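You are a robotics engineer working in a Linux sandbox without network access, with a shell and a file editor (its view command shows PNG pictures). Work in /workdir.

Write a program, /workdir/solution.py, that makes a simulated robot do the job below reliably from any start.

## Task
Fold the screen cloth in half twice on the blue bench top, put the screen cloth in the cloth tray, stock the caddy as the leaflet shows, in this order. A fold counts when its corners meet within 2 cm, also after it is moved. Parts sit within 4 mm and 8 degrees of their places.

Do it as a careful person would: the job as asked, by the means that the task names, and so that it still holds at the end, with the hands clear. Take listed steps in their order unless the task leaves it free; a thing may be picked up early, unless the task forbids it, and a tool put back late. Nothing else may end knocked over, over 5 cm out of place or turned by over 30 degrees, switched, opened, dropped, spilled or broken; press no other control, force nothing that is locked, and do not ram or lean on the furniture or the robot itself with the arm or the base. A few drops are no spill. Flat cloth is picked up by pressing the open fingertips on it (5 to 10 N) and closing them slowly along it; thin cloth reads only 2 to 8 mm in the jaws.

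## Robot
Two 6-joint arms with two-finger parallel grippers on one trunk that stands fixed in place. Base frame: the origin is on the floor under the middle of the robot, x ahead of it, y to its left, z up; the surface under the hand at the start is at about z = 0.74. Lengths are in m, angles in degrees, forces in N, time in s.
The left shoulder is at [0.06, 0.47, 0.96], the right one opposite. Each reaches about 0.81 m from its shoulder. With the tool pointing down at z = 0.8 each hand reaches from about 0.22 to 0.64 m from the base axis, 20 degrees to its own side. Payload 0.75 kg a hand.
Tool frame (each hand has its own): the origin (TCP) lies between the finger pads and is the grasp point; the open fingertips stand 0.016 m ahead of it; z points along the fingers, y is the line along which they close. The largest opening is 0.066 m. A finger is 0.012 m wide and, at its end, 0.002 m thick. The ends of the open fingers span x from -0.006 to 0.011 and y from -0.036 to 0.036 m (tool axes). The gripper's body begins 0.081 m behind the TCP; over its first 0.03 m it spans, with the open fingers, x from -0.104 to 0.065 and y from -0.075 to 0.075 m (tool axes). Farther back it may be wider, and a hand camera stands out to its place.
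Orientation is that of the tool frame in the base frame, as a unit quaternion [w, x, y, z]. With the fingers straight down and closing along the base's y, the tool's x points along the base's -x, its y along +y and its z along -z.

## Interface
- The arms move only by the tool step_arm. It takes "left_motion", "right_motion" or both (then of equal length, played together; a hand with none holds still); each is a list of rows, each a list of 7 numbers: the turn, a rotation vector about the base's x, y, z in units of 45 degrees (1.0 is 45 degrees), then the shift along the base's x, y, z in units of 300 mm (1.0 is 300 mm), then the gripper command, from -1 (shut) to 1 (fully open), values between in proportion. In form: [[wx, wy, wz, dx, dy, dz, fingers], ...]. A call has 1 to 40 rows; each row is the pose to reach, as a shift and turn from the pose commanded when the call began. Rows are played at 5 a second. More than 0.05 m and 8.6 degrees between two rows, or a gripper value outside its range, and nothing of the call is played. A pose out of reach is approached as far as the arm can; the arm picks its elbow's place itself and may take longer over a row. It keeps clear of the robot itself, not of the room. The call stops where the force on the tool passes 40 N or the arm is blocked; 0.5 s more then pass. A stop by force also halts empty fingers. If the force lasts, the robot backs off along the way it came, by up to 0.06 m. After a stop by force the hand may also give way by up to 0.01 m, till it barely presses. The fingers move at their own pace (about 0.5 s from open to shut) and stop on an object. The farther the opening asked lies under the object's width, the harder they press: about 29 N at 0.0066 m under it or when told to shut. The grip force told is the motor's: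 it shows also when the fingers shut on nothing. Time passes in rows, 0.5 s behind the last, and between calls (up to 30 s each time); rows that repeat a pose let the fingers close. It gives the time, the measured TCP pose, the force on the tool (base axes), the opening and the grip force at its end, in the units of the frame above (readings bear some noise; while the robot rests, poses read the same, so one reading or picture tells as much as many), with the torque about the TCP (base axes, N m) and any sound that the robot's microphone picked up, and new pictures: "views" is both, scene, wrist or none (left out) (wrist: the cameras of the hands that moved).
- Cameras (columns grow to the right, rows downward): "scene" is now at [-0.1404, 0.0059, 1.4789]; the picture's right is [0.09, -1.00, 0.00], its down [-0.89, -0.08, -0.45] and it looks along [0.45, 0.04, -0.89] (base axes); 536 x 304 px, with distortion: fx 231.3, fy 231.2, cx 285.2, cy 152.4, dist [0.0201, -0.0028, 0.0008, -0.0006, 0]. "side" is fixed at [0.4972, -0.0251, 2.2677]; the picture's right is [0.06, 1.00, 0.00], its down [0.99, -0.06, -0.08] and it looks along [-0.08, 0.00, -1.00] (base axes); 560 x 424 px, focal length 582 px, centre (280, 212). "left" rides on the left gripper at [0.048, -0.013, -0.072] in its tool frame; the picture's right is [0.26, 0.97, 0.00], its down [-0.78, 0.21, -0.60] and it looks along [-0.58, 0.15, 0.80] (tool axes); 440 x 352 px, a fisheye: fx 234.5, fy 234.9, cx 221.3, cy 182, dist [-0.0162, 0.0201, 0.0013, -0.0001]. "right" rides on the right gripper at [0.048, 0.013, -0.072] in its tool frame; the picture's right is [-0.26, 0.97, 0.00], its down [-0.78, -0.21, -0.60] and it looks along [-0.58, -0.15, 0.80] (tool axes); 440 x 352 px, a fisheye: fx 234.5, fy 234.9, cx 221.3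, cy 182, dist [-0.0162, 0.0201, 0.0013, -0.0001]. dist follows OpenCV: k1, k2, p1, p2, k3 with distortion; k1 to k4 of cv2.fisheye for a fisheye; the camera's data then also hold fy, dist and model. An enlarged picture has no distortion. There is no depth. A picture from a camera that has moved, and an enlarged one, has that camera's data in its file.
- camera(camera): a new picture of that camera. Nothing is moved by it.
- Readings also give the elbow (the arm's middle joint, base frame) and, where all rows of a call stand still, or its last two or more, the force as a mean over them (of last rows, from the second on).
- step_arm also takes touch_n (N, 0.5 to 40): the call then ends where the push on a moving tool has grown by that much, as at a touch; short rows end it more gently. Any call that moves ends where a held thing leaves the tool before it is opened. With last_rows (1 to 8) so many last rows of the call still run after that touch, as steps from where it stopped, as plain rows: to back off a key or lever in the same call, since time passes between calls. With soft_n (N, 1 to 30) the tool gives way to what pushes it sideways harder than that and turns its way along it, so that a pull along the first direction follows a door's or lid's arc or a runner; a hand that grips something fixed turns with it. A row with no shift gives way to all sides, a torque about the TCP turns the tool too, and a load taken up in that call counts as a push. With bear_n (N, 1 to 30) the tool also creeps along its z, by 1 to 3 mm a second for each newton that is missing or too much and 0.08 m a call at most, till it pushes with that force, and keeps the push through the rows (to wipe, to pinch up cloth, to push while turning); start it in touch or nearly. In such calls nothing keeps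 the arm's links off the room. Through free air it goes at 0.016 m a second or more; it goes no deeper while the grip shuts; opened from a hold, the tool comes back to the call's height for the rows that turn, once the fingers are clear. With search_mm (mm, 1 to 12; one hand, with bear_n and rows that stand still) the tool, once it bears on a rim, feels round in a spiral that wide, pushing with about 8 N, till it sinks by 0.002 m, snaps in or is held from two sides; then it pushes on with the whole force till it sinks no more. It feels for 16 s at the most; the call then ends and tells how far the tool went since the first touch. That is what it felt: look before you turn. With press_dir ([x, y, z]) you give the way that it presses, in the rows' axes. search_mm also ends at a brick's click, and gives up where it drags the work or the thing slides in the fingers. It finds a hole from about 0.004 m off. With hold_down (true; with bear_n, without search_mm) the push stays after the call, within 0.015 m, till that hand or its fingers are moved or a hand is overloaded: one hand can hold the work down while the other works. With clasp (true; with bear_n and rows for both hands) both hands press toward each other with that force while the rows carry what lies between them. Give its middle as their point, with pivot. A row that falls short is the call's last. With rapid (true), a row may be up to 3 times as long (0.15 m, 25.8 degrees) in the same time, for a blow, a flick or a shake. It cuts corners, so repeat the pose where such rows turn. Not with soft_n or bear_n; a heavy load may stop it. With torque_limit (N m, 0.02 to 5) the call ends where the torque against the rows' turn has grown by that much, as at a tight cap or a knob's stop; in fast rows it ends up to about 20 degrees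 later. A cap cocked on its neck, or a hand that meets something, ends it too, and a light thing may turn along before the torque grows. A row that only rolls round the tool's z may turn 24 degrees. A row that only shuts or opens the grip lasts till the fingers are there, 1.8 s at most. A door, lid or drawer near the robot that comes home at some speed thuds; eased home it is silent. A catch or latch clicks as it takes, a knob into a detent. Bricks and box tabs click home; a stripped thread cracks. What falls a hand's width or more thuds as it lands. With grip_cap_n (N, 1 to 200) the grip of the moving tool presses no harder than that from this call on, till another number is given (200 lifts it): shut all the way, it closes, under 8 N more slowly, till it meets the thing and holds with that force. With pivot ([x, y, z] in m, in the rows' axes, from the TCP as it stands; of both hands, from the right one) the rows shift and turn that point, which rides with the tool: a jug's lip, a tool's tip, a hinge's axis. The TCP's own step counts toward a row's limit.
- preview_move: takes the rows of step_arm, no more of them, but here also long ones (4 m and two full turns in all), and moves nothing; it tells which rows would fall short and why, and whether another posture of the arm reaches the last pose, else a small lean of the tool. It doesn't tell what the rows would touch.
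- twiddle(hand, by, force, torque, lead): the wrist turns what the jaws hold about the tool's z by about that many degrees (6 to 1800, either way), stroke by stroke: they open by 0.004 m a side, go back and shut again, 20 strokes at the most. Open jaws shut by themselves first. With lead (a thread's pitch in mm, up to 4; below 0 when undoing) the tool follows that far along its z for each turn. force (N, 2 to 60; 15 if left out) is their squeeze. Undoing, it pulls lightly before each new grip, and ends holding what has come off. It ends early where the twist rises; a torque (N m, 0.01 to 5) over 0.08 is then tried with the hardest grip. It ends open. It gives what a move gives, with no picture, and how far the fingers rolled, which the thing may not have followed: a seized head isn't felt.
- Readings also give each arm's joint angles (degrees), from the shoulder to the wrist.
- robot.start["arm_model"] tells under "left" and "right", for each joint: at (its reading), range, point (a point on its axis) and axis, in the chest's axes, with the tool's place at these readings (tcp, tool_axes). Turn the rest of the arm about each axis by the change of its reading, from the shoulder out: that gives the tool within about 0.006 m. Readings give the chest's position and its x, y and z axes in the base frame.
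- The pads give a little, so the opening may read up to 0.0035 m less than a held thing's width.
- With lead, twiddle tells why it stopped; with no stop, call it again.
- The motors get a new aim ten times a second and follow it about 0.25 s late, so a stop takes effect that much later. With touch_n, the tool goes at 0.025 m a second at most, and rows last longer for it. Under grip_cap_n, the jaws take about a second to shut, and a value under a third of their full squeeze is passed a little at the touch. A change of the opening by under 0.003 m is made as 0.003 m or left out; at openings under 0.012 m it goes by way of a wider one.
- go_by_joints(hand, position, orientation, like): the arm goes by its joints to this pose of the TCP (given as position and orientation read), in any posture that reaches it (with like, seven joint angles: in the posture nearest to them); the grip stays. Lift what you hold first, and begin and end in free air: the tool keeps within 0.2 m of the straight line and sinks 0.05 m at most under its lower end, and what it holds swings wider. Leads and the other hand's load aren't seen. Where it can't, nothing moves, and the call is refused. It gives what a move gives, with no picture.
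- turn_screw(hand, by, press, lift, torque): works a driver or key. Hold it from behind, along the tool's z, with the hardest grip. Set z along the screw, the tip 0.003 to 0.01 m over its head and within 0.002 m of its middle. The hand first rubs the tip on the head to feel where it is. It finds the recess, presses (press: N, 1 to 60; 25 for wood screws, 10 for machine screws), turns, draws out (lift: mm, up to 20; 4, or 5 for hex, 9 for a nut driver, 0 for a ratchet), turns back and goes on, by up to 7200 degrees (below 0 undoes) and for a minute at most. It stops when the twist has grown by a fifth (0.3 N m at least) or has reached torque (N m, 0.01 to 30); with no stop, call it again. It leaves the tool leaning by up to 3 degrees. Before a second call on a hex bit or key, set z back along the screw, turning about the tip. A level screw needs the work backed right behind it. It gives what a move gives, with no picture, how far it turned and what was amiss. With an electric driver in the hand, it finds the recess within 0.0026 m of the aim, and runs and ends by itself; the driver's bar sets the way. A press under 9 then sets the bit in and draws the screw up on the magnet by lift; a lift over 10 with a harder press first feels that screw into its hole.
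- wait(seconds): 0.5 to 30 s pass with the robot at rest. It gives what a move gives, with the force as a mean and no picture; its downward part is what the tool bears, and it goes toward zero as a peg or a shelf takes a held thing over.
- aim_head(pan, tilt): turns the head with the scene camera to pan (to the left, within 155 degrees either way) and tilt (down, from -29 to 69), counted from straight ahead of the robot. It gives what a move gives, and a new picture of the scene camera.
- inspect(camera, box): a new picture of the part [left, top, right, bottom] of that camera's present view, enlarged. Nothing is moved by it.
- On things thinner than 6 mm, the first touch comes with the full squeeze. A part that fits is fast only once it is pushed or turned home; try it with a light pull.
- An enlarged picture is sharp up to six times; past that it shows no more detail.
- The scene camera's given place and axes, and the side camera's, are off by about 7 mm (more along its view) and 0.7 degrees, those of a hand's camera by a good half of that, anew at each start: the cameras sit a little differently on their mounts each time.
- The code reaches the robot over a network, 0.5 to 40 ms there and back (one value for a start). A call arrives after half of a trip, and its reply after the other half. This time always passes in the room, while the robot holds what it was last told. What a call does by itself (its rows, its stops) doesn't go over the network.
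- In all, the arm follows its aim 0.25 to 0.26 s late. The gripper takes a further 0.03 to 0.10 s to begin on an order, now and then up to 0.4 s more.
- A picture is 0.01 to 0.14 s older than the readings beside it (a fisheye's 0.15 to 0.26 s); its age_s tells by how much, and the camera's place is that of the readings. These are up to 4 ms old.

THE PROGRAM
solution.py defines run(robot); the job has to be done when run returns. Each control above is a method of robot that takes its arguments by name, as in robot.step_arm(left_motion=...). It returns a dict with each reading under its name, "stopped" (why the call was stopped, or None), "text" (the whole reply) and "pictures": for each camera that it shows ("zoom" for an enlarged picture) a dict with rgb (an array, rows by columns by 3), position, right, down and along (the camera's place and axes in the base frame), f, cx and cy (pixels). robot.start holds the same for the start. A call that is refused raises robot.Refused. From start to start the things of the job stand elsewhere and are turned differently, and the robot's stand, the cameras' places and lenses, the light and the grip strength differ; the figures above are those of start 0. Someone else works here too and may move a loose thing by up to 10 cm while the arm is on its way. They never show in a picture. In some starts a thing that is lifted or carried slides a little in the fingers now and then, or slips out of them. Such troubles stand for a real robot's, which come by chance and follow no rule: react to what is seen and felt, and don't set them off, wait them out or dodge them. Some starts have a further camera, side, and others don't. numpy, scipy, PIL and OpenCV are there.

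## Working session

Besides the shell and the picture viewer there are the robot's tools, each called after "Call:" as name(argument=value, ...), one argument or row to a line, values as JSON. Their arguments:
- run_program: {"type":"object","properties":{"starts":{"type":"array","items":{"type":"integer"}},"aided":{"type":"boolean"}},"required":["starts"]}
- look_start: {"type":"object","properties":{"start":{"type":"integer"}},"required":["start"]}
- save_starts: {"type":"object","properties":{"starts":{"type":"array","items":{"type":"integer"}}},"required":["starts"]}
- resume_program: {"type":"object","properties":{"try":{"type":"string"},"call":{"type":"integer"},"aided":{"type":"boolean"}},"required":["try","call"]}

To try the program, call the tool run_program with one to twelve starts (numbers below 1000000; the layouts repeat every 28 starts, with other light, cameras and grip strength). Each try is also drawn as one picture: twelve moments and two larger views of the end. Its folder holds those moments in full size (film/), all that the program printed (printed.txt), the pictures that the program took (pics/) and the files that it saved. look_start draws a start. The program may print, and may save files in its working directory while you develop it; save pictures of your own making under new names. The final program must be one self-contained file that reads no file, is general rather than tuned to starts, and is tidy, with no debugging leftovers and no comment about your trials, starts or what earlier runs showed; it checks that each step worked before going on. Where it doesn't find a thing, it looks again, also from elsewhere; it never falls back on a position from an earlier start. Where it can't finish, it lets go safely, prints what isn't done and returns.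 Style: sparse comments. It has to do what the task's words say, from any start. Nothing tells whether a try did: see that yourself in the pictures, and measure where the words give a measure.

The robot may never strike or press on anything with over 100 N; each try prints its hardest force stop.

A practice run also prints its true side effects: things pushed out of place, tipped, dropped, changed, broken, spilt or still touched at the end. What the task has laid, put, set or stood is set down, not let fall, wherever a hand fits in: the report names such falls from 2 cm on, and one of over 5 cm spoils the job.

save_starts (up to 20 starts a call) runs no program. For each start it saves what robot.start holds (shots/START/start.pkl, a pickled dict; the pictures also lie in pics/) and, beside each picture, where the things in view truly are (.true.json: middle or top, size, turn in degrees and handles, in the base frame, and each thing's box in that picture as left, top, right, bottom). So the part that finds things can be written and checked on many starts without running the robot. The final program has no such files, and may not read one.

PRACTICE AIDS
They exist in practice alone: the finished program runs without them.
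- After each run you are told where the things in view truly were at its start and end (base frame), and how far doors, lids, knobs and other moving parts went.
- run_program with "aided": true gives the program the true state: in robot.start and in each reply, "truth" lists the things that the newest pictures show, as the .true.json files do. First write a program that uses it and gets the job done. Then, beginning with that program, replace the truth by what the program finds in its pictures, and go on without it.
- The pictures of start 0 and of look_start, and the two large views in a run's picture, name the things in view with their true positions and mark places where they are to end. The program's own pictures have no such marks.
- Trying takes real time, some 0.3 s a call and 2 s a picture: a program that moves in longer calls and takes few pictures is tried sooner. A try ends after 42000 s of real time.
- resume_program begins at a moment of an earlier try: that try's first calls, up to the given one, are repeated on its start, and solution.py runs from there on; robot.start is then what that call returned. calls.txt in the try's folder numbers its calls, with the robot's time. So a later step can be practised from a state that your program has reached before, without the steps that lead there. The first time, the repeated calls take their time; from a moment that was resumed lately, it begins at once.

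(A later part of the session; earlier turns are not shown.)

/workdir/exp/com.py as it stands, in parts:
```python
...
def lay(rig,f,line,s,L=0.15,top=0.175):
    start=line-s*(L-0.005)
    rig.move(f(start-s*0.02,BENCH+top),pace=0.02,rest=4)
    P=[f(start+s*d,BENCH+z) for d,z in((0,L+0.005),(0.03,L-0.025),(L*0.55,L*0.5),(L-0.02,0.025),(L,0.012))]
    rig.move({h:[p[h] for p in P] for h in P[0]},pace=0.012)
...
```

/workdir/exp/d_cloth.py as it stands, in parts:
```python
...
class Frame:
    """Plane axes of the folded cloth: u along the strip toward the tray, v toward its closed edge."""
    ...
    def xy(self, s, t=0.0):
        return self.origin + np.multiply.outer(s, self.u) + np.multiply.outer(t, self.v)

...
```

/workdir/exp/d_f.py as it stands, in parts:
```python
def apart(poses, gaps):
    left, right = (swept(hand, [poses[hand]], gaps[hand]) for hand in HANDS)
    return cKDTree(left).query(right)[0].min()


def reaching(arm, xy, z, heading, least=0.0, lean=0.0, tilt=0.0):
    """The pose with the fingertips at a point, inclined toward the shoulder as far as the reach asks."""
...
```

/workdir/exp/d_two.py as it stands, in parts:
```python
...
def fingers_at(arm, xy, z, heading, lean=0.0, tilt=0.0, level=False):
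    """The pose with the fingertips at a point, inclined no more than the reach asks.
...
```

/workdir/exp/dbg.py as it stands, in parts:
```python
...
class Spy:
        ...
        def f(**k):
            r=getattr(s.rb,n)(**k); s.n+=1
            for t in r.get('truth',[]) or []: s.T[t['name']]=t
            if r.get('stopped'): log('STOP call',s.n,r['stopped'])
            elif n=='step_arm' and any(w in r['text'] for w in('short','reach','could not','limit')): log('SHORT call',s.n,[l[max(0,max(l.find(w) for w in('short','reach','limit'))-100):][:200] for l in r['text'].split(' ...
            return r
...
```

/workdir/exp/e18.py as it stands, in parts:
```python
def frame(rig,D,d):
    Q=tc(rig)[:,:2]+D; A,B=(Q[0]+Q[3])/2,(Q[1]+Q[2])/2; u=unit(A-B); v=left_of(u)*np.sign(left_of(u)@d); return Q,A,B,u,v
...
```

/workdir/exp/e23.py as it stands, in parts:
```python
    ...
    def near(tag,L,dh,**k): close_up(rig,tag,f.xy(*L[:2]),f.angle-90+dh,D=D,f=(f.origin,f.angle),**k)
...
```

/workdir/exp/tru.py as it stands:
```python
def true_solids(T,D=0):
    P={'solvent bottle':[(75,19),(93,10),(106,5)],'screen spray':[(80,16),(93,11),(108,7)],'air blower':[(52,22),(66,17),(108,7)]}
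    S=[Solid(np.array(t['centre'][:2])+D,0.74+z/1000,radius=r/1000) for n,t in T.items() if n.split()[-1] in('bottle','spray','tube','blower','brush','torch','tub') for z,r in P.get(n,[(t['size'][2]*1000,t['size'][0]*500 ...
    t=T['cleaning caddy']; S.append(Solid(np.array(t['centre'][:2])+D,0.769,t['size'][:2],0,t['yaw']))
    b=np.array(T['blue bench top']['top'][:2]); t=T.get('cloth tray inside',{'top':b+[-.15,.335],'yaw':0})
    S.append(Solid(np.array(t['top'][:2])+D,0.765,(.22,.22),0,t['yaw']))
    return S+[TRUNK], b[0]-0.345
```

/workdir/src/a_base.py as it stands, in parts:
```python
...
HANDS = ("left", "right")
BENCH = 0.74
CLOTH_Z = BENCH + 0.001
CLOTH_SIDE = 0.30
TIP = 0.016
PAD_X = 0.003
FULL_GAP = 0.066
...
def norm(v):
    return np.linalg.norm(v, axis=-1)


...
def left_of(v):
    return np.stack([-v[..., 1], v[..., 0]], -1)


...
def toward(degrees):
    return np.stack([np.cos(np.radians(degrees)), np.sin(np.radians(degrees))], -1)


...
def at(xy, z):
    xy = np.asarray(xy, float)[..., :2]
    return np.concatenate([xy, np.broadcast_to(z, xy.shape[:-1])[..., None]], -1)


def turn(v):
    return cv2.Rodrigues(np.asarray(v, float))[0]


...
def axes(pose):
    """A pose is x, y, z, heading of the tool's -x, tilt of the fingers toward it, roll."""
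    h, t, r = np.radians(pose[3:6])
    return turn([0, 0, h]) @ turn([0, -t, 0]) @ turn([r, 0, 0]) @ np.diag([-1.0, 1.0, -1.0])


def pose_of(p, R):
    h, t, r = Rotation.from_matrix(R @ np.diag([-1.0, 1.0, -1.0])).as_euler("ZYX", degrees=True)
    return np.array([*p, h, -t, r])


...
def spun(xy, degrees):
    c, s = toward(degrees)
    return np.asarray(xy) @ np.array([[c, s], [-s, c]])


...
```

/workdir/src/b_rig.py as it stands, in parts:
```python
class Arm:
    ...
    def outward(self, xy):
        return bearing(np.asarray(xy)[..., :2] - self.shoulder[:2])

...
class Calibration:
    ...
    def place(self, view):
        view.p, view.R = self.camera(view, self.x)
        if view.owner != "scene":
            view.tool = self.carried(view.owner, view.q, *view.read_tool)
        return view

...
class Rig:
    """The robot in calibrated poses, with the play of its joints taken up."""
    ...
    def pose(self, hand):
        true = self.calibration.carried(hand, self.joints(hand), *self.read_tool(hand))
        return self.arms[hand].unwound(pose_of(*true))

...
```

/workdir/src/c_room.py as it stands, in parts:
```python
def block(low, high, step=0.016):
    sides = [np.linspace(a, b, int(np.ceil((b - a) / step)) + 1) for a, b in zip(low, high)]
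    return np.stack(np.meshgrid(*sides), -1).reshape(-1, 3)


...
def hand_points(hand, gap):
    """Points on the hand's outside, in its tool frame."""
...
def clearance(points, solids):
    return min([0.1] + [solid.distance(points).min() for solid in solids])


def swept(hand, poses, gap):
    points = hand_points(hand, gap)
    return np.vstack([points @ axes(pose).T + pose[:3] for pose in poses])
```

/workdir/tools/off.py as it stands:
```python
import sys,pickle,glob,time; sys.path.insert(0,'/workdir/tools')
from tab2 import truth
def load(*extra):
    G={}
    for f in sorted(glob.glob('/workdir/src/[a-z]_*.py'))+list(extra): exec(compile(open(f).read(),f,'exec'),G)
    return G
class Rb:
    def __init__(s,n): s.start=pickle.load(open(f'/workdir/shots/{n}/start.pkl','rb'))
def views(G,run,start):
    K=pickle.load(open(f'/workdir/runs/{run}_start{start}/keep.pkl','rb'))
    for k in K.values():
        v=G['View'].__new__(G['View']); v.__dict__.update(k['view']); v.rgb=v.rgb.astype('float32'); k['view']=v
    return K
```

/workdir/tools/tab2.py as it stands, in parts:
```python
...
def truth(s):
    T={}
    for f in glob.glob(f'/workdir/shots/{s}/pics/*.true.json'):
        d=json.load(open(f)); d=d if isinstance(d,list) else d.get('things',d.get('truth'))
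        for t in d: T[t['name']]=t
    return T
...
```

View /workdir/v/m.png

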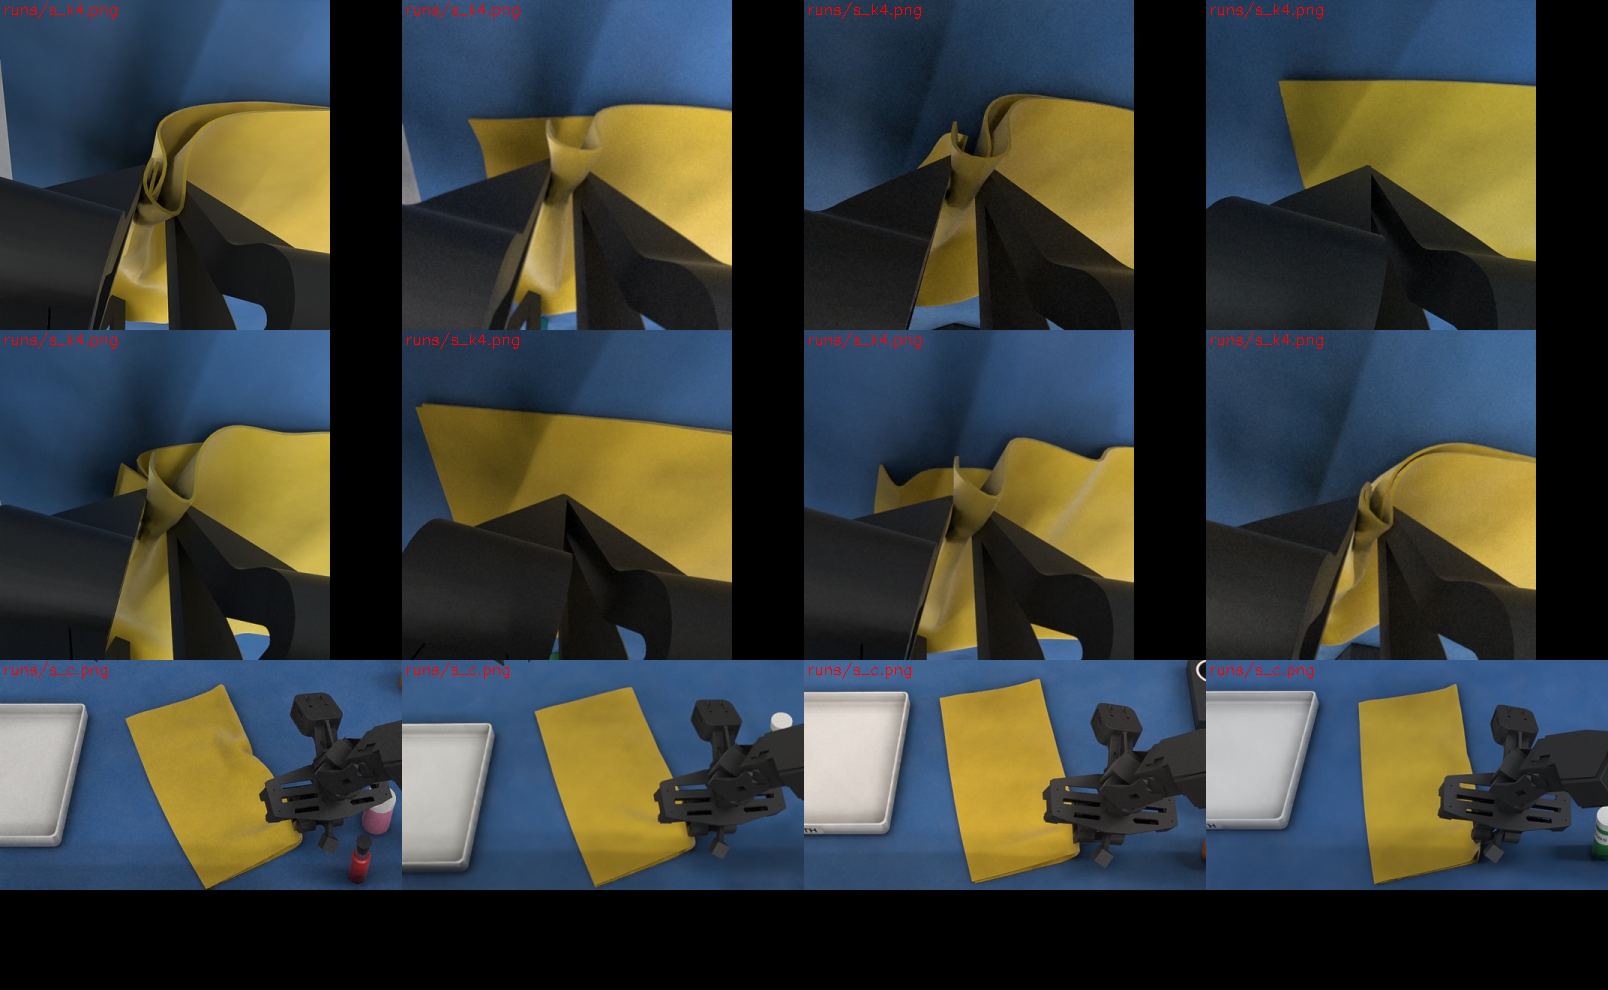

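```bash
cd /workdir
cat > /tmp/a.py <<'E'
import sys; sys.path.insert(0,'/workdir/tools')
from off import *
import numpy as np
G=load('/workdir/exp/d_cloth.py','/workdir/exp/d_two.py','/workdir/exp/d_f.py','/workdir/exp/tru.py'); globals().update(G)
rig=Rig(Rb(1)); f=Frame((.42,.08),10)
for w in (0.107,0.12):
 for inc in (24,30,36):
  for dh in (0,-20,20):
    row=[]
    for splay in (10,16,22,28):
      for lh in (0,-15):
        R=reaching(rig.arms['right'],f.xy(-.132,-.072),BENCH+.014,f.angle+dh,inc)
        d=min(apart({'left':fingers_at(rig.arms['left'],f.xy(s,-.072+w),BENCH,f.angle-90+lh,0,splay),'right':R},{'left':.066,'right':.003}) for s in(-.122,-.09))
        row.append('%3.0f'%(d*1000))
    print(w,inc,dh,*row)
L=fingers_at(rig.arms['left'],f.xy(-.122,.035),BENCH,f.angle-90,0,16); R=reaching(rig.arms['right'],f.xy(-.132,-.072),BENCH+.014,f.angle,24)
a,b=swept('left',[L],.066),swept('right',[R],.003); d,i=cKDTree(a).query(b); k=d.argmin(); print(hand_points('left',.066)[i[k]],hand_points('right',.003)[k])
E
python3 /tmp/a.py
```

```text
0.107 24 0   6   5   5   3   5   6  21  20
0.107 24 -20   3   4   6   7  11  11  24  27
0.107 24 20   5   5   8   5  11  10  17  21
0.107 30 0   6   3   7   7  15  18  32  33
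0.107 30 -20   4   4   6   8  19  22  35  38
0.107 30 20  10   6  12   7  18  13  28  30
0.107 36 0   3   6  10  11  24  27  40  44
0.107 36 -20   4   4  15  14  29  31  45  48
0.107 36 20  20   5  24  13  30  26  42  42
0.12 24 0   8   7   7   8  17  15  34  31
0.12 24 -20   7   4   7   4  19  21  35  38
0.12 24 20  10   9   7   5  12  17  27  32
0.12 30 0   5   5  12  13  27  29  44  45
0.12 30 -20   6   6  16  16  31  32  47  49
0.12 30 20  15   8  18  14  25  26  39  43
0.12 36 0   5   3  17  20  34  37  51  54
0.12 36 -20   8   7  22  24  38  41  55  58
0.12 36 20  26  10  30  24  39  38  52  55
[-0.12  0.   -0.1 ] [-0.04  0.06 -0.09]
```

```bash
cd /workdir && cat > exp/d_g.py <<'E'
HALF = CLOTH_SIDE / 2
EASY_REACH = 0.582
SPAN = CLOTH_SIDE - 0.036
LAYING = np.array([[0.092, 0.175], [0.087, 0.150], [0.062, 0.125], [-0.010, 0.065], [-0.055, 0.032]])
FLIPPED = False


class Frame:
    """Plane axes of the folded cloth: u along the strip away from the robot, v toward its open edge."""

    def __init__(self, origin, angle):
        self.origin, self.angle = np.array(origin[:2], float), angle
        self.u = toward(angle)
        self.v = left_of(self.u)

    def xy(self, s, t=0.0):
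        return self.origin + np.multiply.outer(s, self.u) + np.multiply.outer(t, self.v)

    def local(self, xy):
        return spun(np.asarray(xy)[..., :2] - self.origin, -self.angle)


def tip_of(pose):
    return pose[:3] + axes(pose) @ [PAD_X, 0, TIP]


def incline(pose):
    return np.degrees(np.arccos(-axes(pose)[2, 2]))


def fingers_at(arm, xy, z, heading, tilt=0.0, lean=0.0, level=0.0):
    """The pose with the fingertips at a point, z over the bench; lean tips the wrist leftward.

    For more reach it is tilted by up to level degrees more, then inclined toward the shoulder.
    """
    inward = -toward(arm.outward(xy))
    way = -np.sign(inward @ toward(heading))
    for more in np.arange(0, 60, 1.5):
        R = axes([0, 0, 0, heading, tilt + way * min(more, level), 0])
        R = turn(at(left_of(inward) * np.radians(max(0, more - level)), 0)) @ turn(at(toward(heading) * -np.radians(lean), 0)) @ R
        tcp = at(xy, BENCH + z + 0.005 * abs(R[2, 0])) - R @ [PAD_X, 0, TIP]
        if norm(tcp - R[:, 2] * arm.hand_length - arm.shoulder) < EASY_REACH:
            break
    return pose_of(tcp, R)


def hanging(rig, frame, t, z, span=SPAN):
    """Both hands at the ends of the cloth's middle line."""
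    return {hand: fingers_at(rig.arms[hand], frame.xy(side * span / 2, t), z, frame.angle + 90 + 90 * side,
                             level=45 if z < 0.01 else 18 * (side > 0)) for hand, side in zip(HANDS, (1, -1))}


def closed_corner(rig, frame, s, t, z):
    return fingers_at(rig.arms["right"], frame.xy(s, t), z, frame.angle, lean=-8 if FLIPPED else -24)


def open_corner(rig, frame, s, t, z, lean=0.0):
    if FLIPPED:
        return fingers_at(rig.arms["left"], frame.xy(s, t), z, frame.angle + 90, -4, -lean, 25)
    return fingers_at(rig.arms["left"], frame.xy(s, t), z, frame.angle - 90, 25, lean, 15)


def across(rig, frame, s, t, z, lean=0.0):
    return fingers_at(rig.arms["left"], frame.xy(s, t), z, frame.angle - 90, 4, lean, 35)


def apart(poses, gaps):
    left, right = (swept(hand, [poses[hand]], gaps[hand]) for hand in HANDS)
    return cKDTree(left).query(right)[0].min()


def strip_merit(rig, frame, solids, edge, say=False):
    """The least clearance of cloth and hands, less a toll for long reaches."""
    outline = frame.xy(*block([-HALF, -0.08, 0], [HALF, 0.08, 0], 0.02)[:, :2].T)
    room = [clearance(at(outline, CLOTH_Z), solids) + 0.01, outline[:, 0].min() - edge + 0.01]
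    if min(room) < 0.005:
        return min(room) - 1
    lays = [hanging(rig, frame, t, z) for t, z in LAYING[[1, -1]]]
    toll, most = 0, []
    for hand, gap, free, poses in (
            ("left", 0.04, 18, [lay["left"] for lay in lays]), ("right", 0.01, 25, [lay["right"] for lay in lays]),
            ("right", 0.02, 36, [closed_corner(rig, frame, s, -0.06, z) for s, z in ((-0.132, 0.014), (0.05, 0.06), (0.095, 0.02))]),
            ("left", FULL_GAP, 26, [open_corner(rig, frame, s, 0.052, 0) for s in (-0.12, 0.12)]),
            ("left", FULL_GAP, 10, [across(rig, frame, 0.12, 0.01, 0)])):
        room.append(clearance(swept(hand, poses, gap), solids))
        most.append(max(map(incline, poses)))
        toll += max(0, most[-1] - free) ** 2 * 2e-5 + max(0, max(map(rig.arms[hand].stretch, poses)) - EASY_REACH)
    if FLIPPED:
        toll += 0.003 * max(0, frame.angle + 90 - rig.arms["left"].outward(frame.xy(-0.12, 0.065)) - 168)
    if say:
        return "inc " + " ".join("%.0f" % m for m in most) + " room " + " ".join("%.0f" % (1000 * r) for r in room)
    return min(*room, 0.03) - toll


def plan_strip(rig, near, solids, edge):
    def merit(place):
        return strip_merit(rig, Frame(place[:2], place[2]), solids, edge)
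    places = block([0.35, near[1] - 0.08, 0], [0.5, near[1] + 0.04, 0], 0.03)
    found = [max((place + [0, 0, angle] for place in places), key=merit) for angle in (5, 20, 35)]
    for step in (0.015, 0.008, 0.004):
        changes = block([-1] * 3, [1] * 3, 1) * [step, step, 400 * step]
        found = [max(place + changes, key=merit) for place in found]
    best = max(found, key=merit)
    return Frame(best[:2], best[2]), merit(best)
E
cat > tools/pl4.py <<'E'
from off import *
import numpy as np
G=load('/workdir/exp/d_g.py','/workdir/exp/tru.py'); G['FLIPPED']=bool(int(sys.argv[1])); globals().update(G)
for n in range(28):
    T=truth(n); rig=Rig(Rb(n)); S,edge=true_solids(T); f,m=plan_strip(rig,T['screen cloth']['centre'],S,edge)
    ap=min(apart({'left':open_corner(rig,f,s,.047,z),'right':closed_corner(rig,f,r,-.06,zr)},{'left':g,'right':.003}) for s,z,r,zr,g in((-.12,0,-.132,.014,.066),(-.09,0,-.132,.014,.003),(0,.08,0,.08,.003),(.085,.016,.095,.016,.003)))
    print('%2d %.2f %.2f %2.0f m %3.0f'%(n,*f.origin,f.angle,m*1000),strip_merit(rig,f,S,edge,True),'ap %.0f'%(ap*1000),flush=True)
E
cd tools; (python3 pl4.py 0 > /tmp/p0 & python3 pl4.py 1 > /tmp/p1; wait); paste /tmp/p0 /tmp/p1
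```

```text
 0 0.42 0.08  3 m  29 inc 25 27 33 25 12 room 93 33 100 44 42 31 86 ap 24	 0 0.42 0.10 11 m  30 inc 22 27 37 4 4 room 56 32 100 58 59 33 74 ap 5
 1 0.41 0.08  1 m  28 inc 25 30 31 25 12 room 93 33 100 40 32 33 89 ap 24	 1 0.42 0.09 13 m  29 inc 23 25 37 4 4 room 59 31 100 60 49 32 77 ap 5
 2 0.42 0.06  9 m  24 inc 28 19 34 25 13 room 49 30 100 53 57 26 53 ap 24	 2 0.42 0.06 14 m  28 inc 28 17 30 4 10 room 37 30 100 62 63 30 54 ap 5
 3 0.41 0.08  2 m  25 inc 25 27 30 25 10 room 48 27 100 37 35 26 56 ap 24	 3 0.42 0.08  8 m  29 inc 25 26 31 4 9 room 32 32 100 51 51 33 53 ap 5
 4 0.42 0.09 11 m  -2 inc 24 26 41 25 5 room 37 81 23 18 -1 26 68 ap 24	 4 0.40 0.15 22 m   0 inc 3 30 55 4 4 room 62 55 100 42 8 8 100 ap 5
 5 0.47 0.05 13 m   9 inc 39 19 47 25 26 room 47 25 100 90 38 25 30 ap 24	 5 0.48 0.04 22 m  14 inc 41 12 44 10 22 room 36 30 89 61 38 29 35 ap 5
 6 0.42 0.14 -4 m  16 inc 15 51 41 25 4 room 82 37 100 39 30 30 100 ap 24	 6 0.45 0.11 11 m  25 inc 25 33 47 4 9 room 76 56 100 50 31 56 95 ap 5
 7 0.41 0.08  1 m  25 inc 24 28 29 25 10 room 52 75 100 33 29 26 58 ap 24	 7 0.42 0.08 13 m  29 inc 25 22 35 4 7 room 31 81 100 60 61 32 54 ap 5
 8 0.42 0.11  7 m  28 inc 20 33 42 25 4 room 93 33 97 50 30 31 100 ap 24	 8 0.42 0.09  9 m  29 inc 22 27 34 4 4 room 89 30 90 53 30 31 100 ap 5
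 9 0.42 0.10 -3 m  24 inc 24 38 33 25 15 room 81 40 100 46 29 29 77 ap 24	 9 0.43 0.10 14 m  29 inc 22 25 40 4 4 room 49 32 100 61 36 33 71 ap 5
10 0.45 0.12  7 m  16 inc 24 40 56 25 12 room 76 66 100 61 30 32 86 ap 24	10 0.44 0.11 16 m  27 inc 23 28 47 4 4 room 52 46 100 43 30 46 100 ap 5
11 0.40 0.12  3 m   3 inc 14 36 36 25 4 room 36 62 29 26 6 12 93 ap 24	11 0.40 0.12  9 m  10 inc 12 33 37 4 4 room 30 59 45 30 11 12 95 ap 5
12 0.40 0.12  1 m  12 inc 12 40 35 25 4 room 62 65 55 25 17 18 99 ap 24	12 0.41 0.12  9 m  20 inc 18 33 37 4 4 room 59 70 63 43 21 22 100 ap 5
13 0.40 0.07  5 m  10 inc 24 23 30 25 7 room 52 64 55 30 11 13 100 ap 24	13 0.41 0.10  1 m  28 inc 20 34 29 4 6 room 82 80 72 37 30 33 100 ap 5
14 0.41 0.12  1 m  24 inc 16 42 39 25 4 room 73 80 93 37 30 33 100 ap 24	14 0.41 0.12  2 m  26 inc 18 39 33 4 4 room 67 78 85 37 33 30 100 ap 5
15 0.41 0.08  2 m  29 inc 24 28 32 25 10 room 91 31 100 41 31 31 88 ap 24	15 0.42 0.10 11 m  30 inc 22 27 37 4 4 room 57 32 100 58 54 33 75 ap 5
16 0.42 0.09  4 m  29 inc 24 30 36 25 9 room 93 33 100 45 30 33 100 ap 24	16 0.42 0.10  9 m  29 inc 21 30 37 4 4 room 90 30 100 52 37 31 100 ap 5
17 0.42 0.08  4 m  29 inc 25 27 33 25 12 room 93 83 100 45 45 31 86 ap 24	17 0.42 0.10 12 m  30 inc 22 25 38 4 4 room 65 79 100 58 59 30 78 ap 5
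18 0.41 0.11  2 m  27 inc 19 36 38 25 4 room 90 30 100 40 34 31 100 ap 24	18 0.42 0.10  9 m  29 inc 22 29 37 4 5 room 94 34 100 56 34 35 100 ap 5
19 0.41 0.12 -1 m  25 inc 19 40 37 25 4 room 93 33 100 39 31 38 100 ap 24	19 0.43 0.09 18 m  29 inc 23 21 42 4 4 room 69 33 100 46 30 33 100 ap 5
20 0.41 0.08  2 m  29 inc 24 28 32 25 10 room 91 81 100 41 37 31 89 ap 24	20 0.42 0.09 12 m  30 inc 22 26 37 4 4 room 67 79 100 58 52 30 79 ap 5
21 0.40 0.13  3 m   3 inc 11 39 39 25 4 room 48 62 57 26 7 12 100 ap 24	21 0.41 0.13  5 m  16 inc 15 38 36 4 4 room 44 71 50 36 19 23 99 ap 5
22 0.41 0.08  2 m  25 inc 24 27 31 25 10 room 47 27 100 37 35 26 56 ap 24	22 0.42 0.07 11 m  29 inc 26 21 31 4 9 room 32 31 100 56 56 32 53 ap 5
23 0.42 0.12 -3 m  22 inc 18 45 38 25 4 room 95 35 100 39 30 41 100 ap 24	23 0.42 0.11  5 m  28 inc 20 35 35 4 4 room 91 31 100 45 31 33 100 ap 5
24 0.41 0.06  5 m  21 inc 26 22 30 25 12 room 53 24 61 39 22 23 100 ap 24	24 0.42 0.09  4 m  29 inc 24 28 29 4 10 room 76 33 83 45 33 36 100 ap 5
25 0.41 0.08  2 m  29 inc 24 28 31 25 10 room 91 81 100 40 37 32 90 ap 24	25 0.42 0.09 13 m  29 inc 23 24 37 4 4 room 71 81 100 60 60 32 82 ap 5
26 0.47 0.09  9 m  13 inc 33 30 52 25 22 room 70 26 100 97 35 26 53 ap 24	26 0.47 0.09 14 m  19 inc 33 29 51 7 19 room 54 30 100 90 53 49 48 ap 5
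27 0.41 0.08  1 m  29 inc 24 28 30 25 12 room 89 79 100 36 33 32 91 ap 24	27 0.42 0.10 12 m  30 inc 22 25 37 4 4 room 66 79 100 58 59 30 79 ap 5
```

```bash
cd /workdir && ls && wc -l src/*.py exp/*.py tools/*
```

```text
exp
pics
runs
shots
solution.py
src
start0
tools
v
   170 src/a_base.py
   290 src/b_rig.py
    50 src/c_room.py
   119 src/c_see.py
    83 exp/com.py
    48 exp/com0.py
    20 exp/com1.py
    47 exp/com2.py
   246 exp/d_cloth.py
   134 exp/d_f.py
   104 exp/d_g.py
   114 exp/d_two.py
    26 exp/dbg.py
    18 exp/e1.py
    23 exp/e10.py
    28 exp/e11.py
    31 exp/e12.py
    20 exp/e13.py
    31 exp/e14.py
    56 exp/e15.py
    29 exp/e16.py
    28 exp/e17.py
    31 exp/e18.py
    21 exp/e19.py
    43 exp/e2.py
    28 exp/e20.py
    18 exp/e21.py
    29 exp/e22.py
    22 exp/e23.py
    32 exp/e24.py
    22 exp/e25.py
    29 exp/e26.py
    25 exp/e27.py
    27 exp/e28.py
    35 exp/e29.py
    27 exp/e3.py
    26 exp/e30.py
    33 exp/e31.py
    22 exp/e4.py
    33 exp/e5.py
    26 exp/e6.py
    42 exp/e7.py
    20 exp/e8.py
    18 exp/e9.py
    64 exp/lib.py
     7 exp/tru.py
    27 tools/an1.py
    17 tools/an17.py
     8 tools/an2.py
    51 tools/an3.py
    33 tools/an4.py
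    14 tools/an5.py
    13 tools/an6.py
    17 tools/an7.py
    13 tools/an8.py
    24 tools/cam.py
    27 tools/kin.py
    24 tools/lint.py
     2 tools/mk.sh
    13 tools/mont.py
    13 tools/off.py
     8 tools/pl2.py
    28 tools/pl3.py
     7 tools/pl4.py
     6 tools/rr.py
     2 tools/ru.sh
    15 tools/t_tips.py
    21 tools/t_tips2.py
    12 tools/tab.py
    16 tools/tab2.py
  2806 total
```

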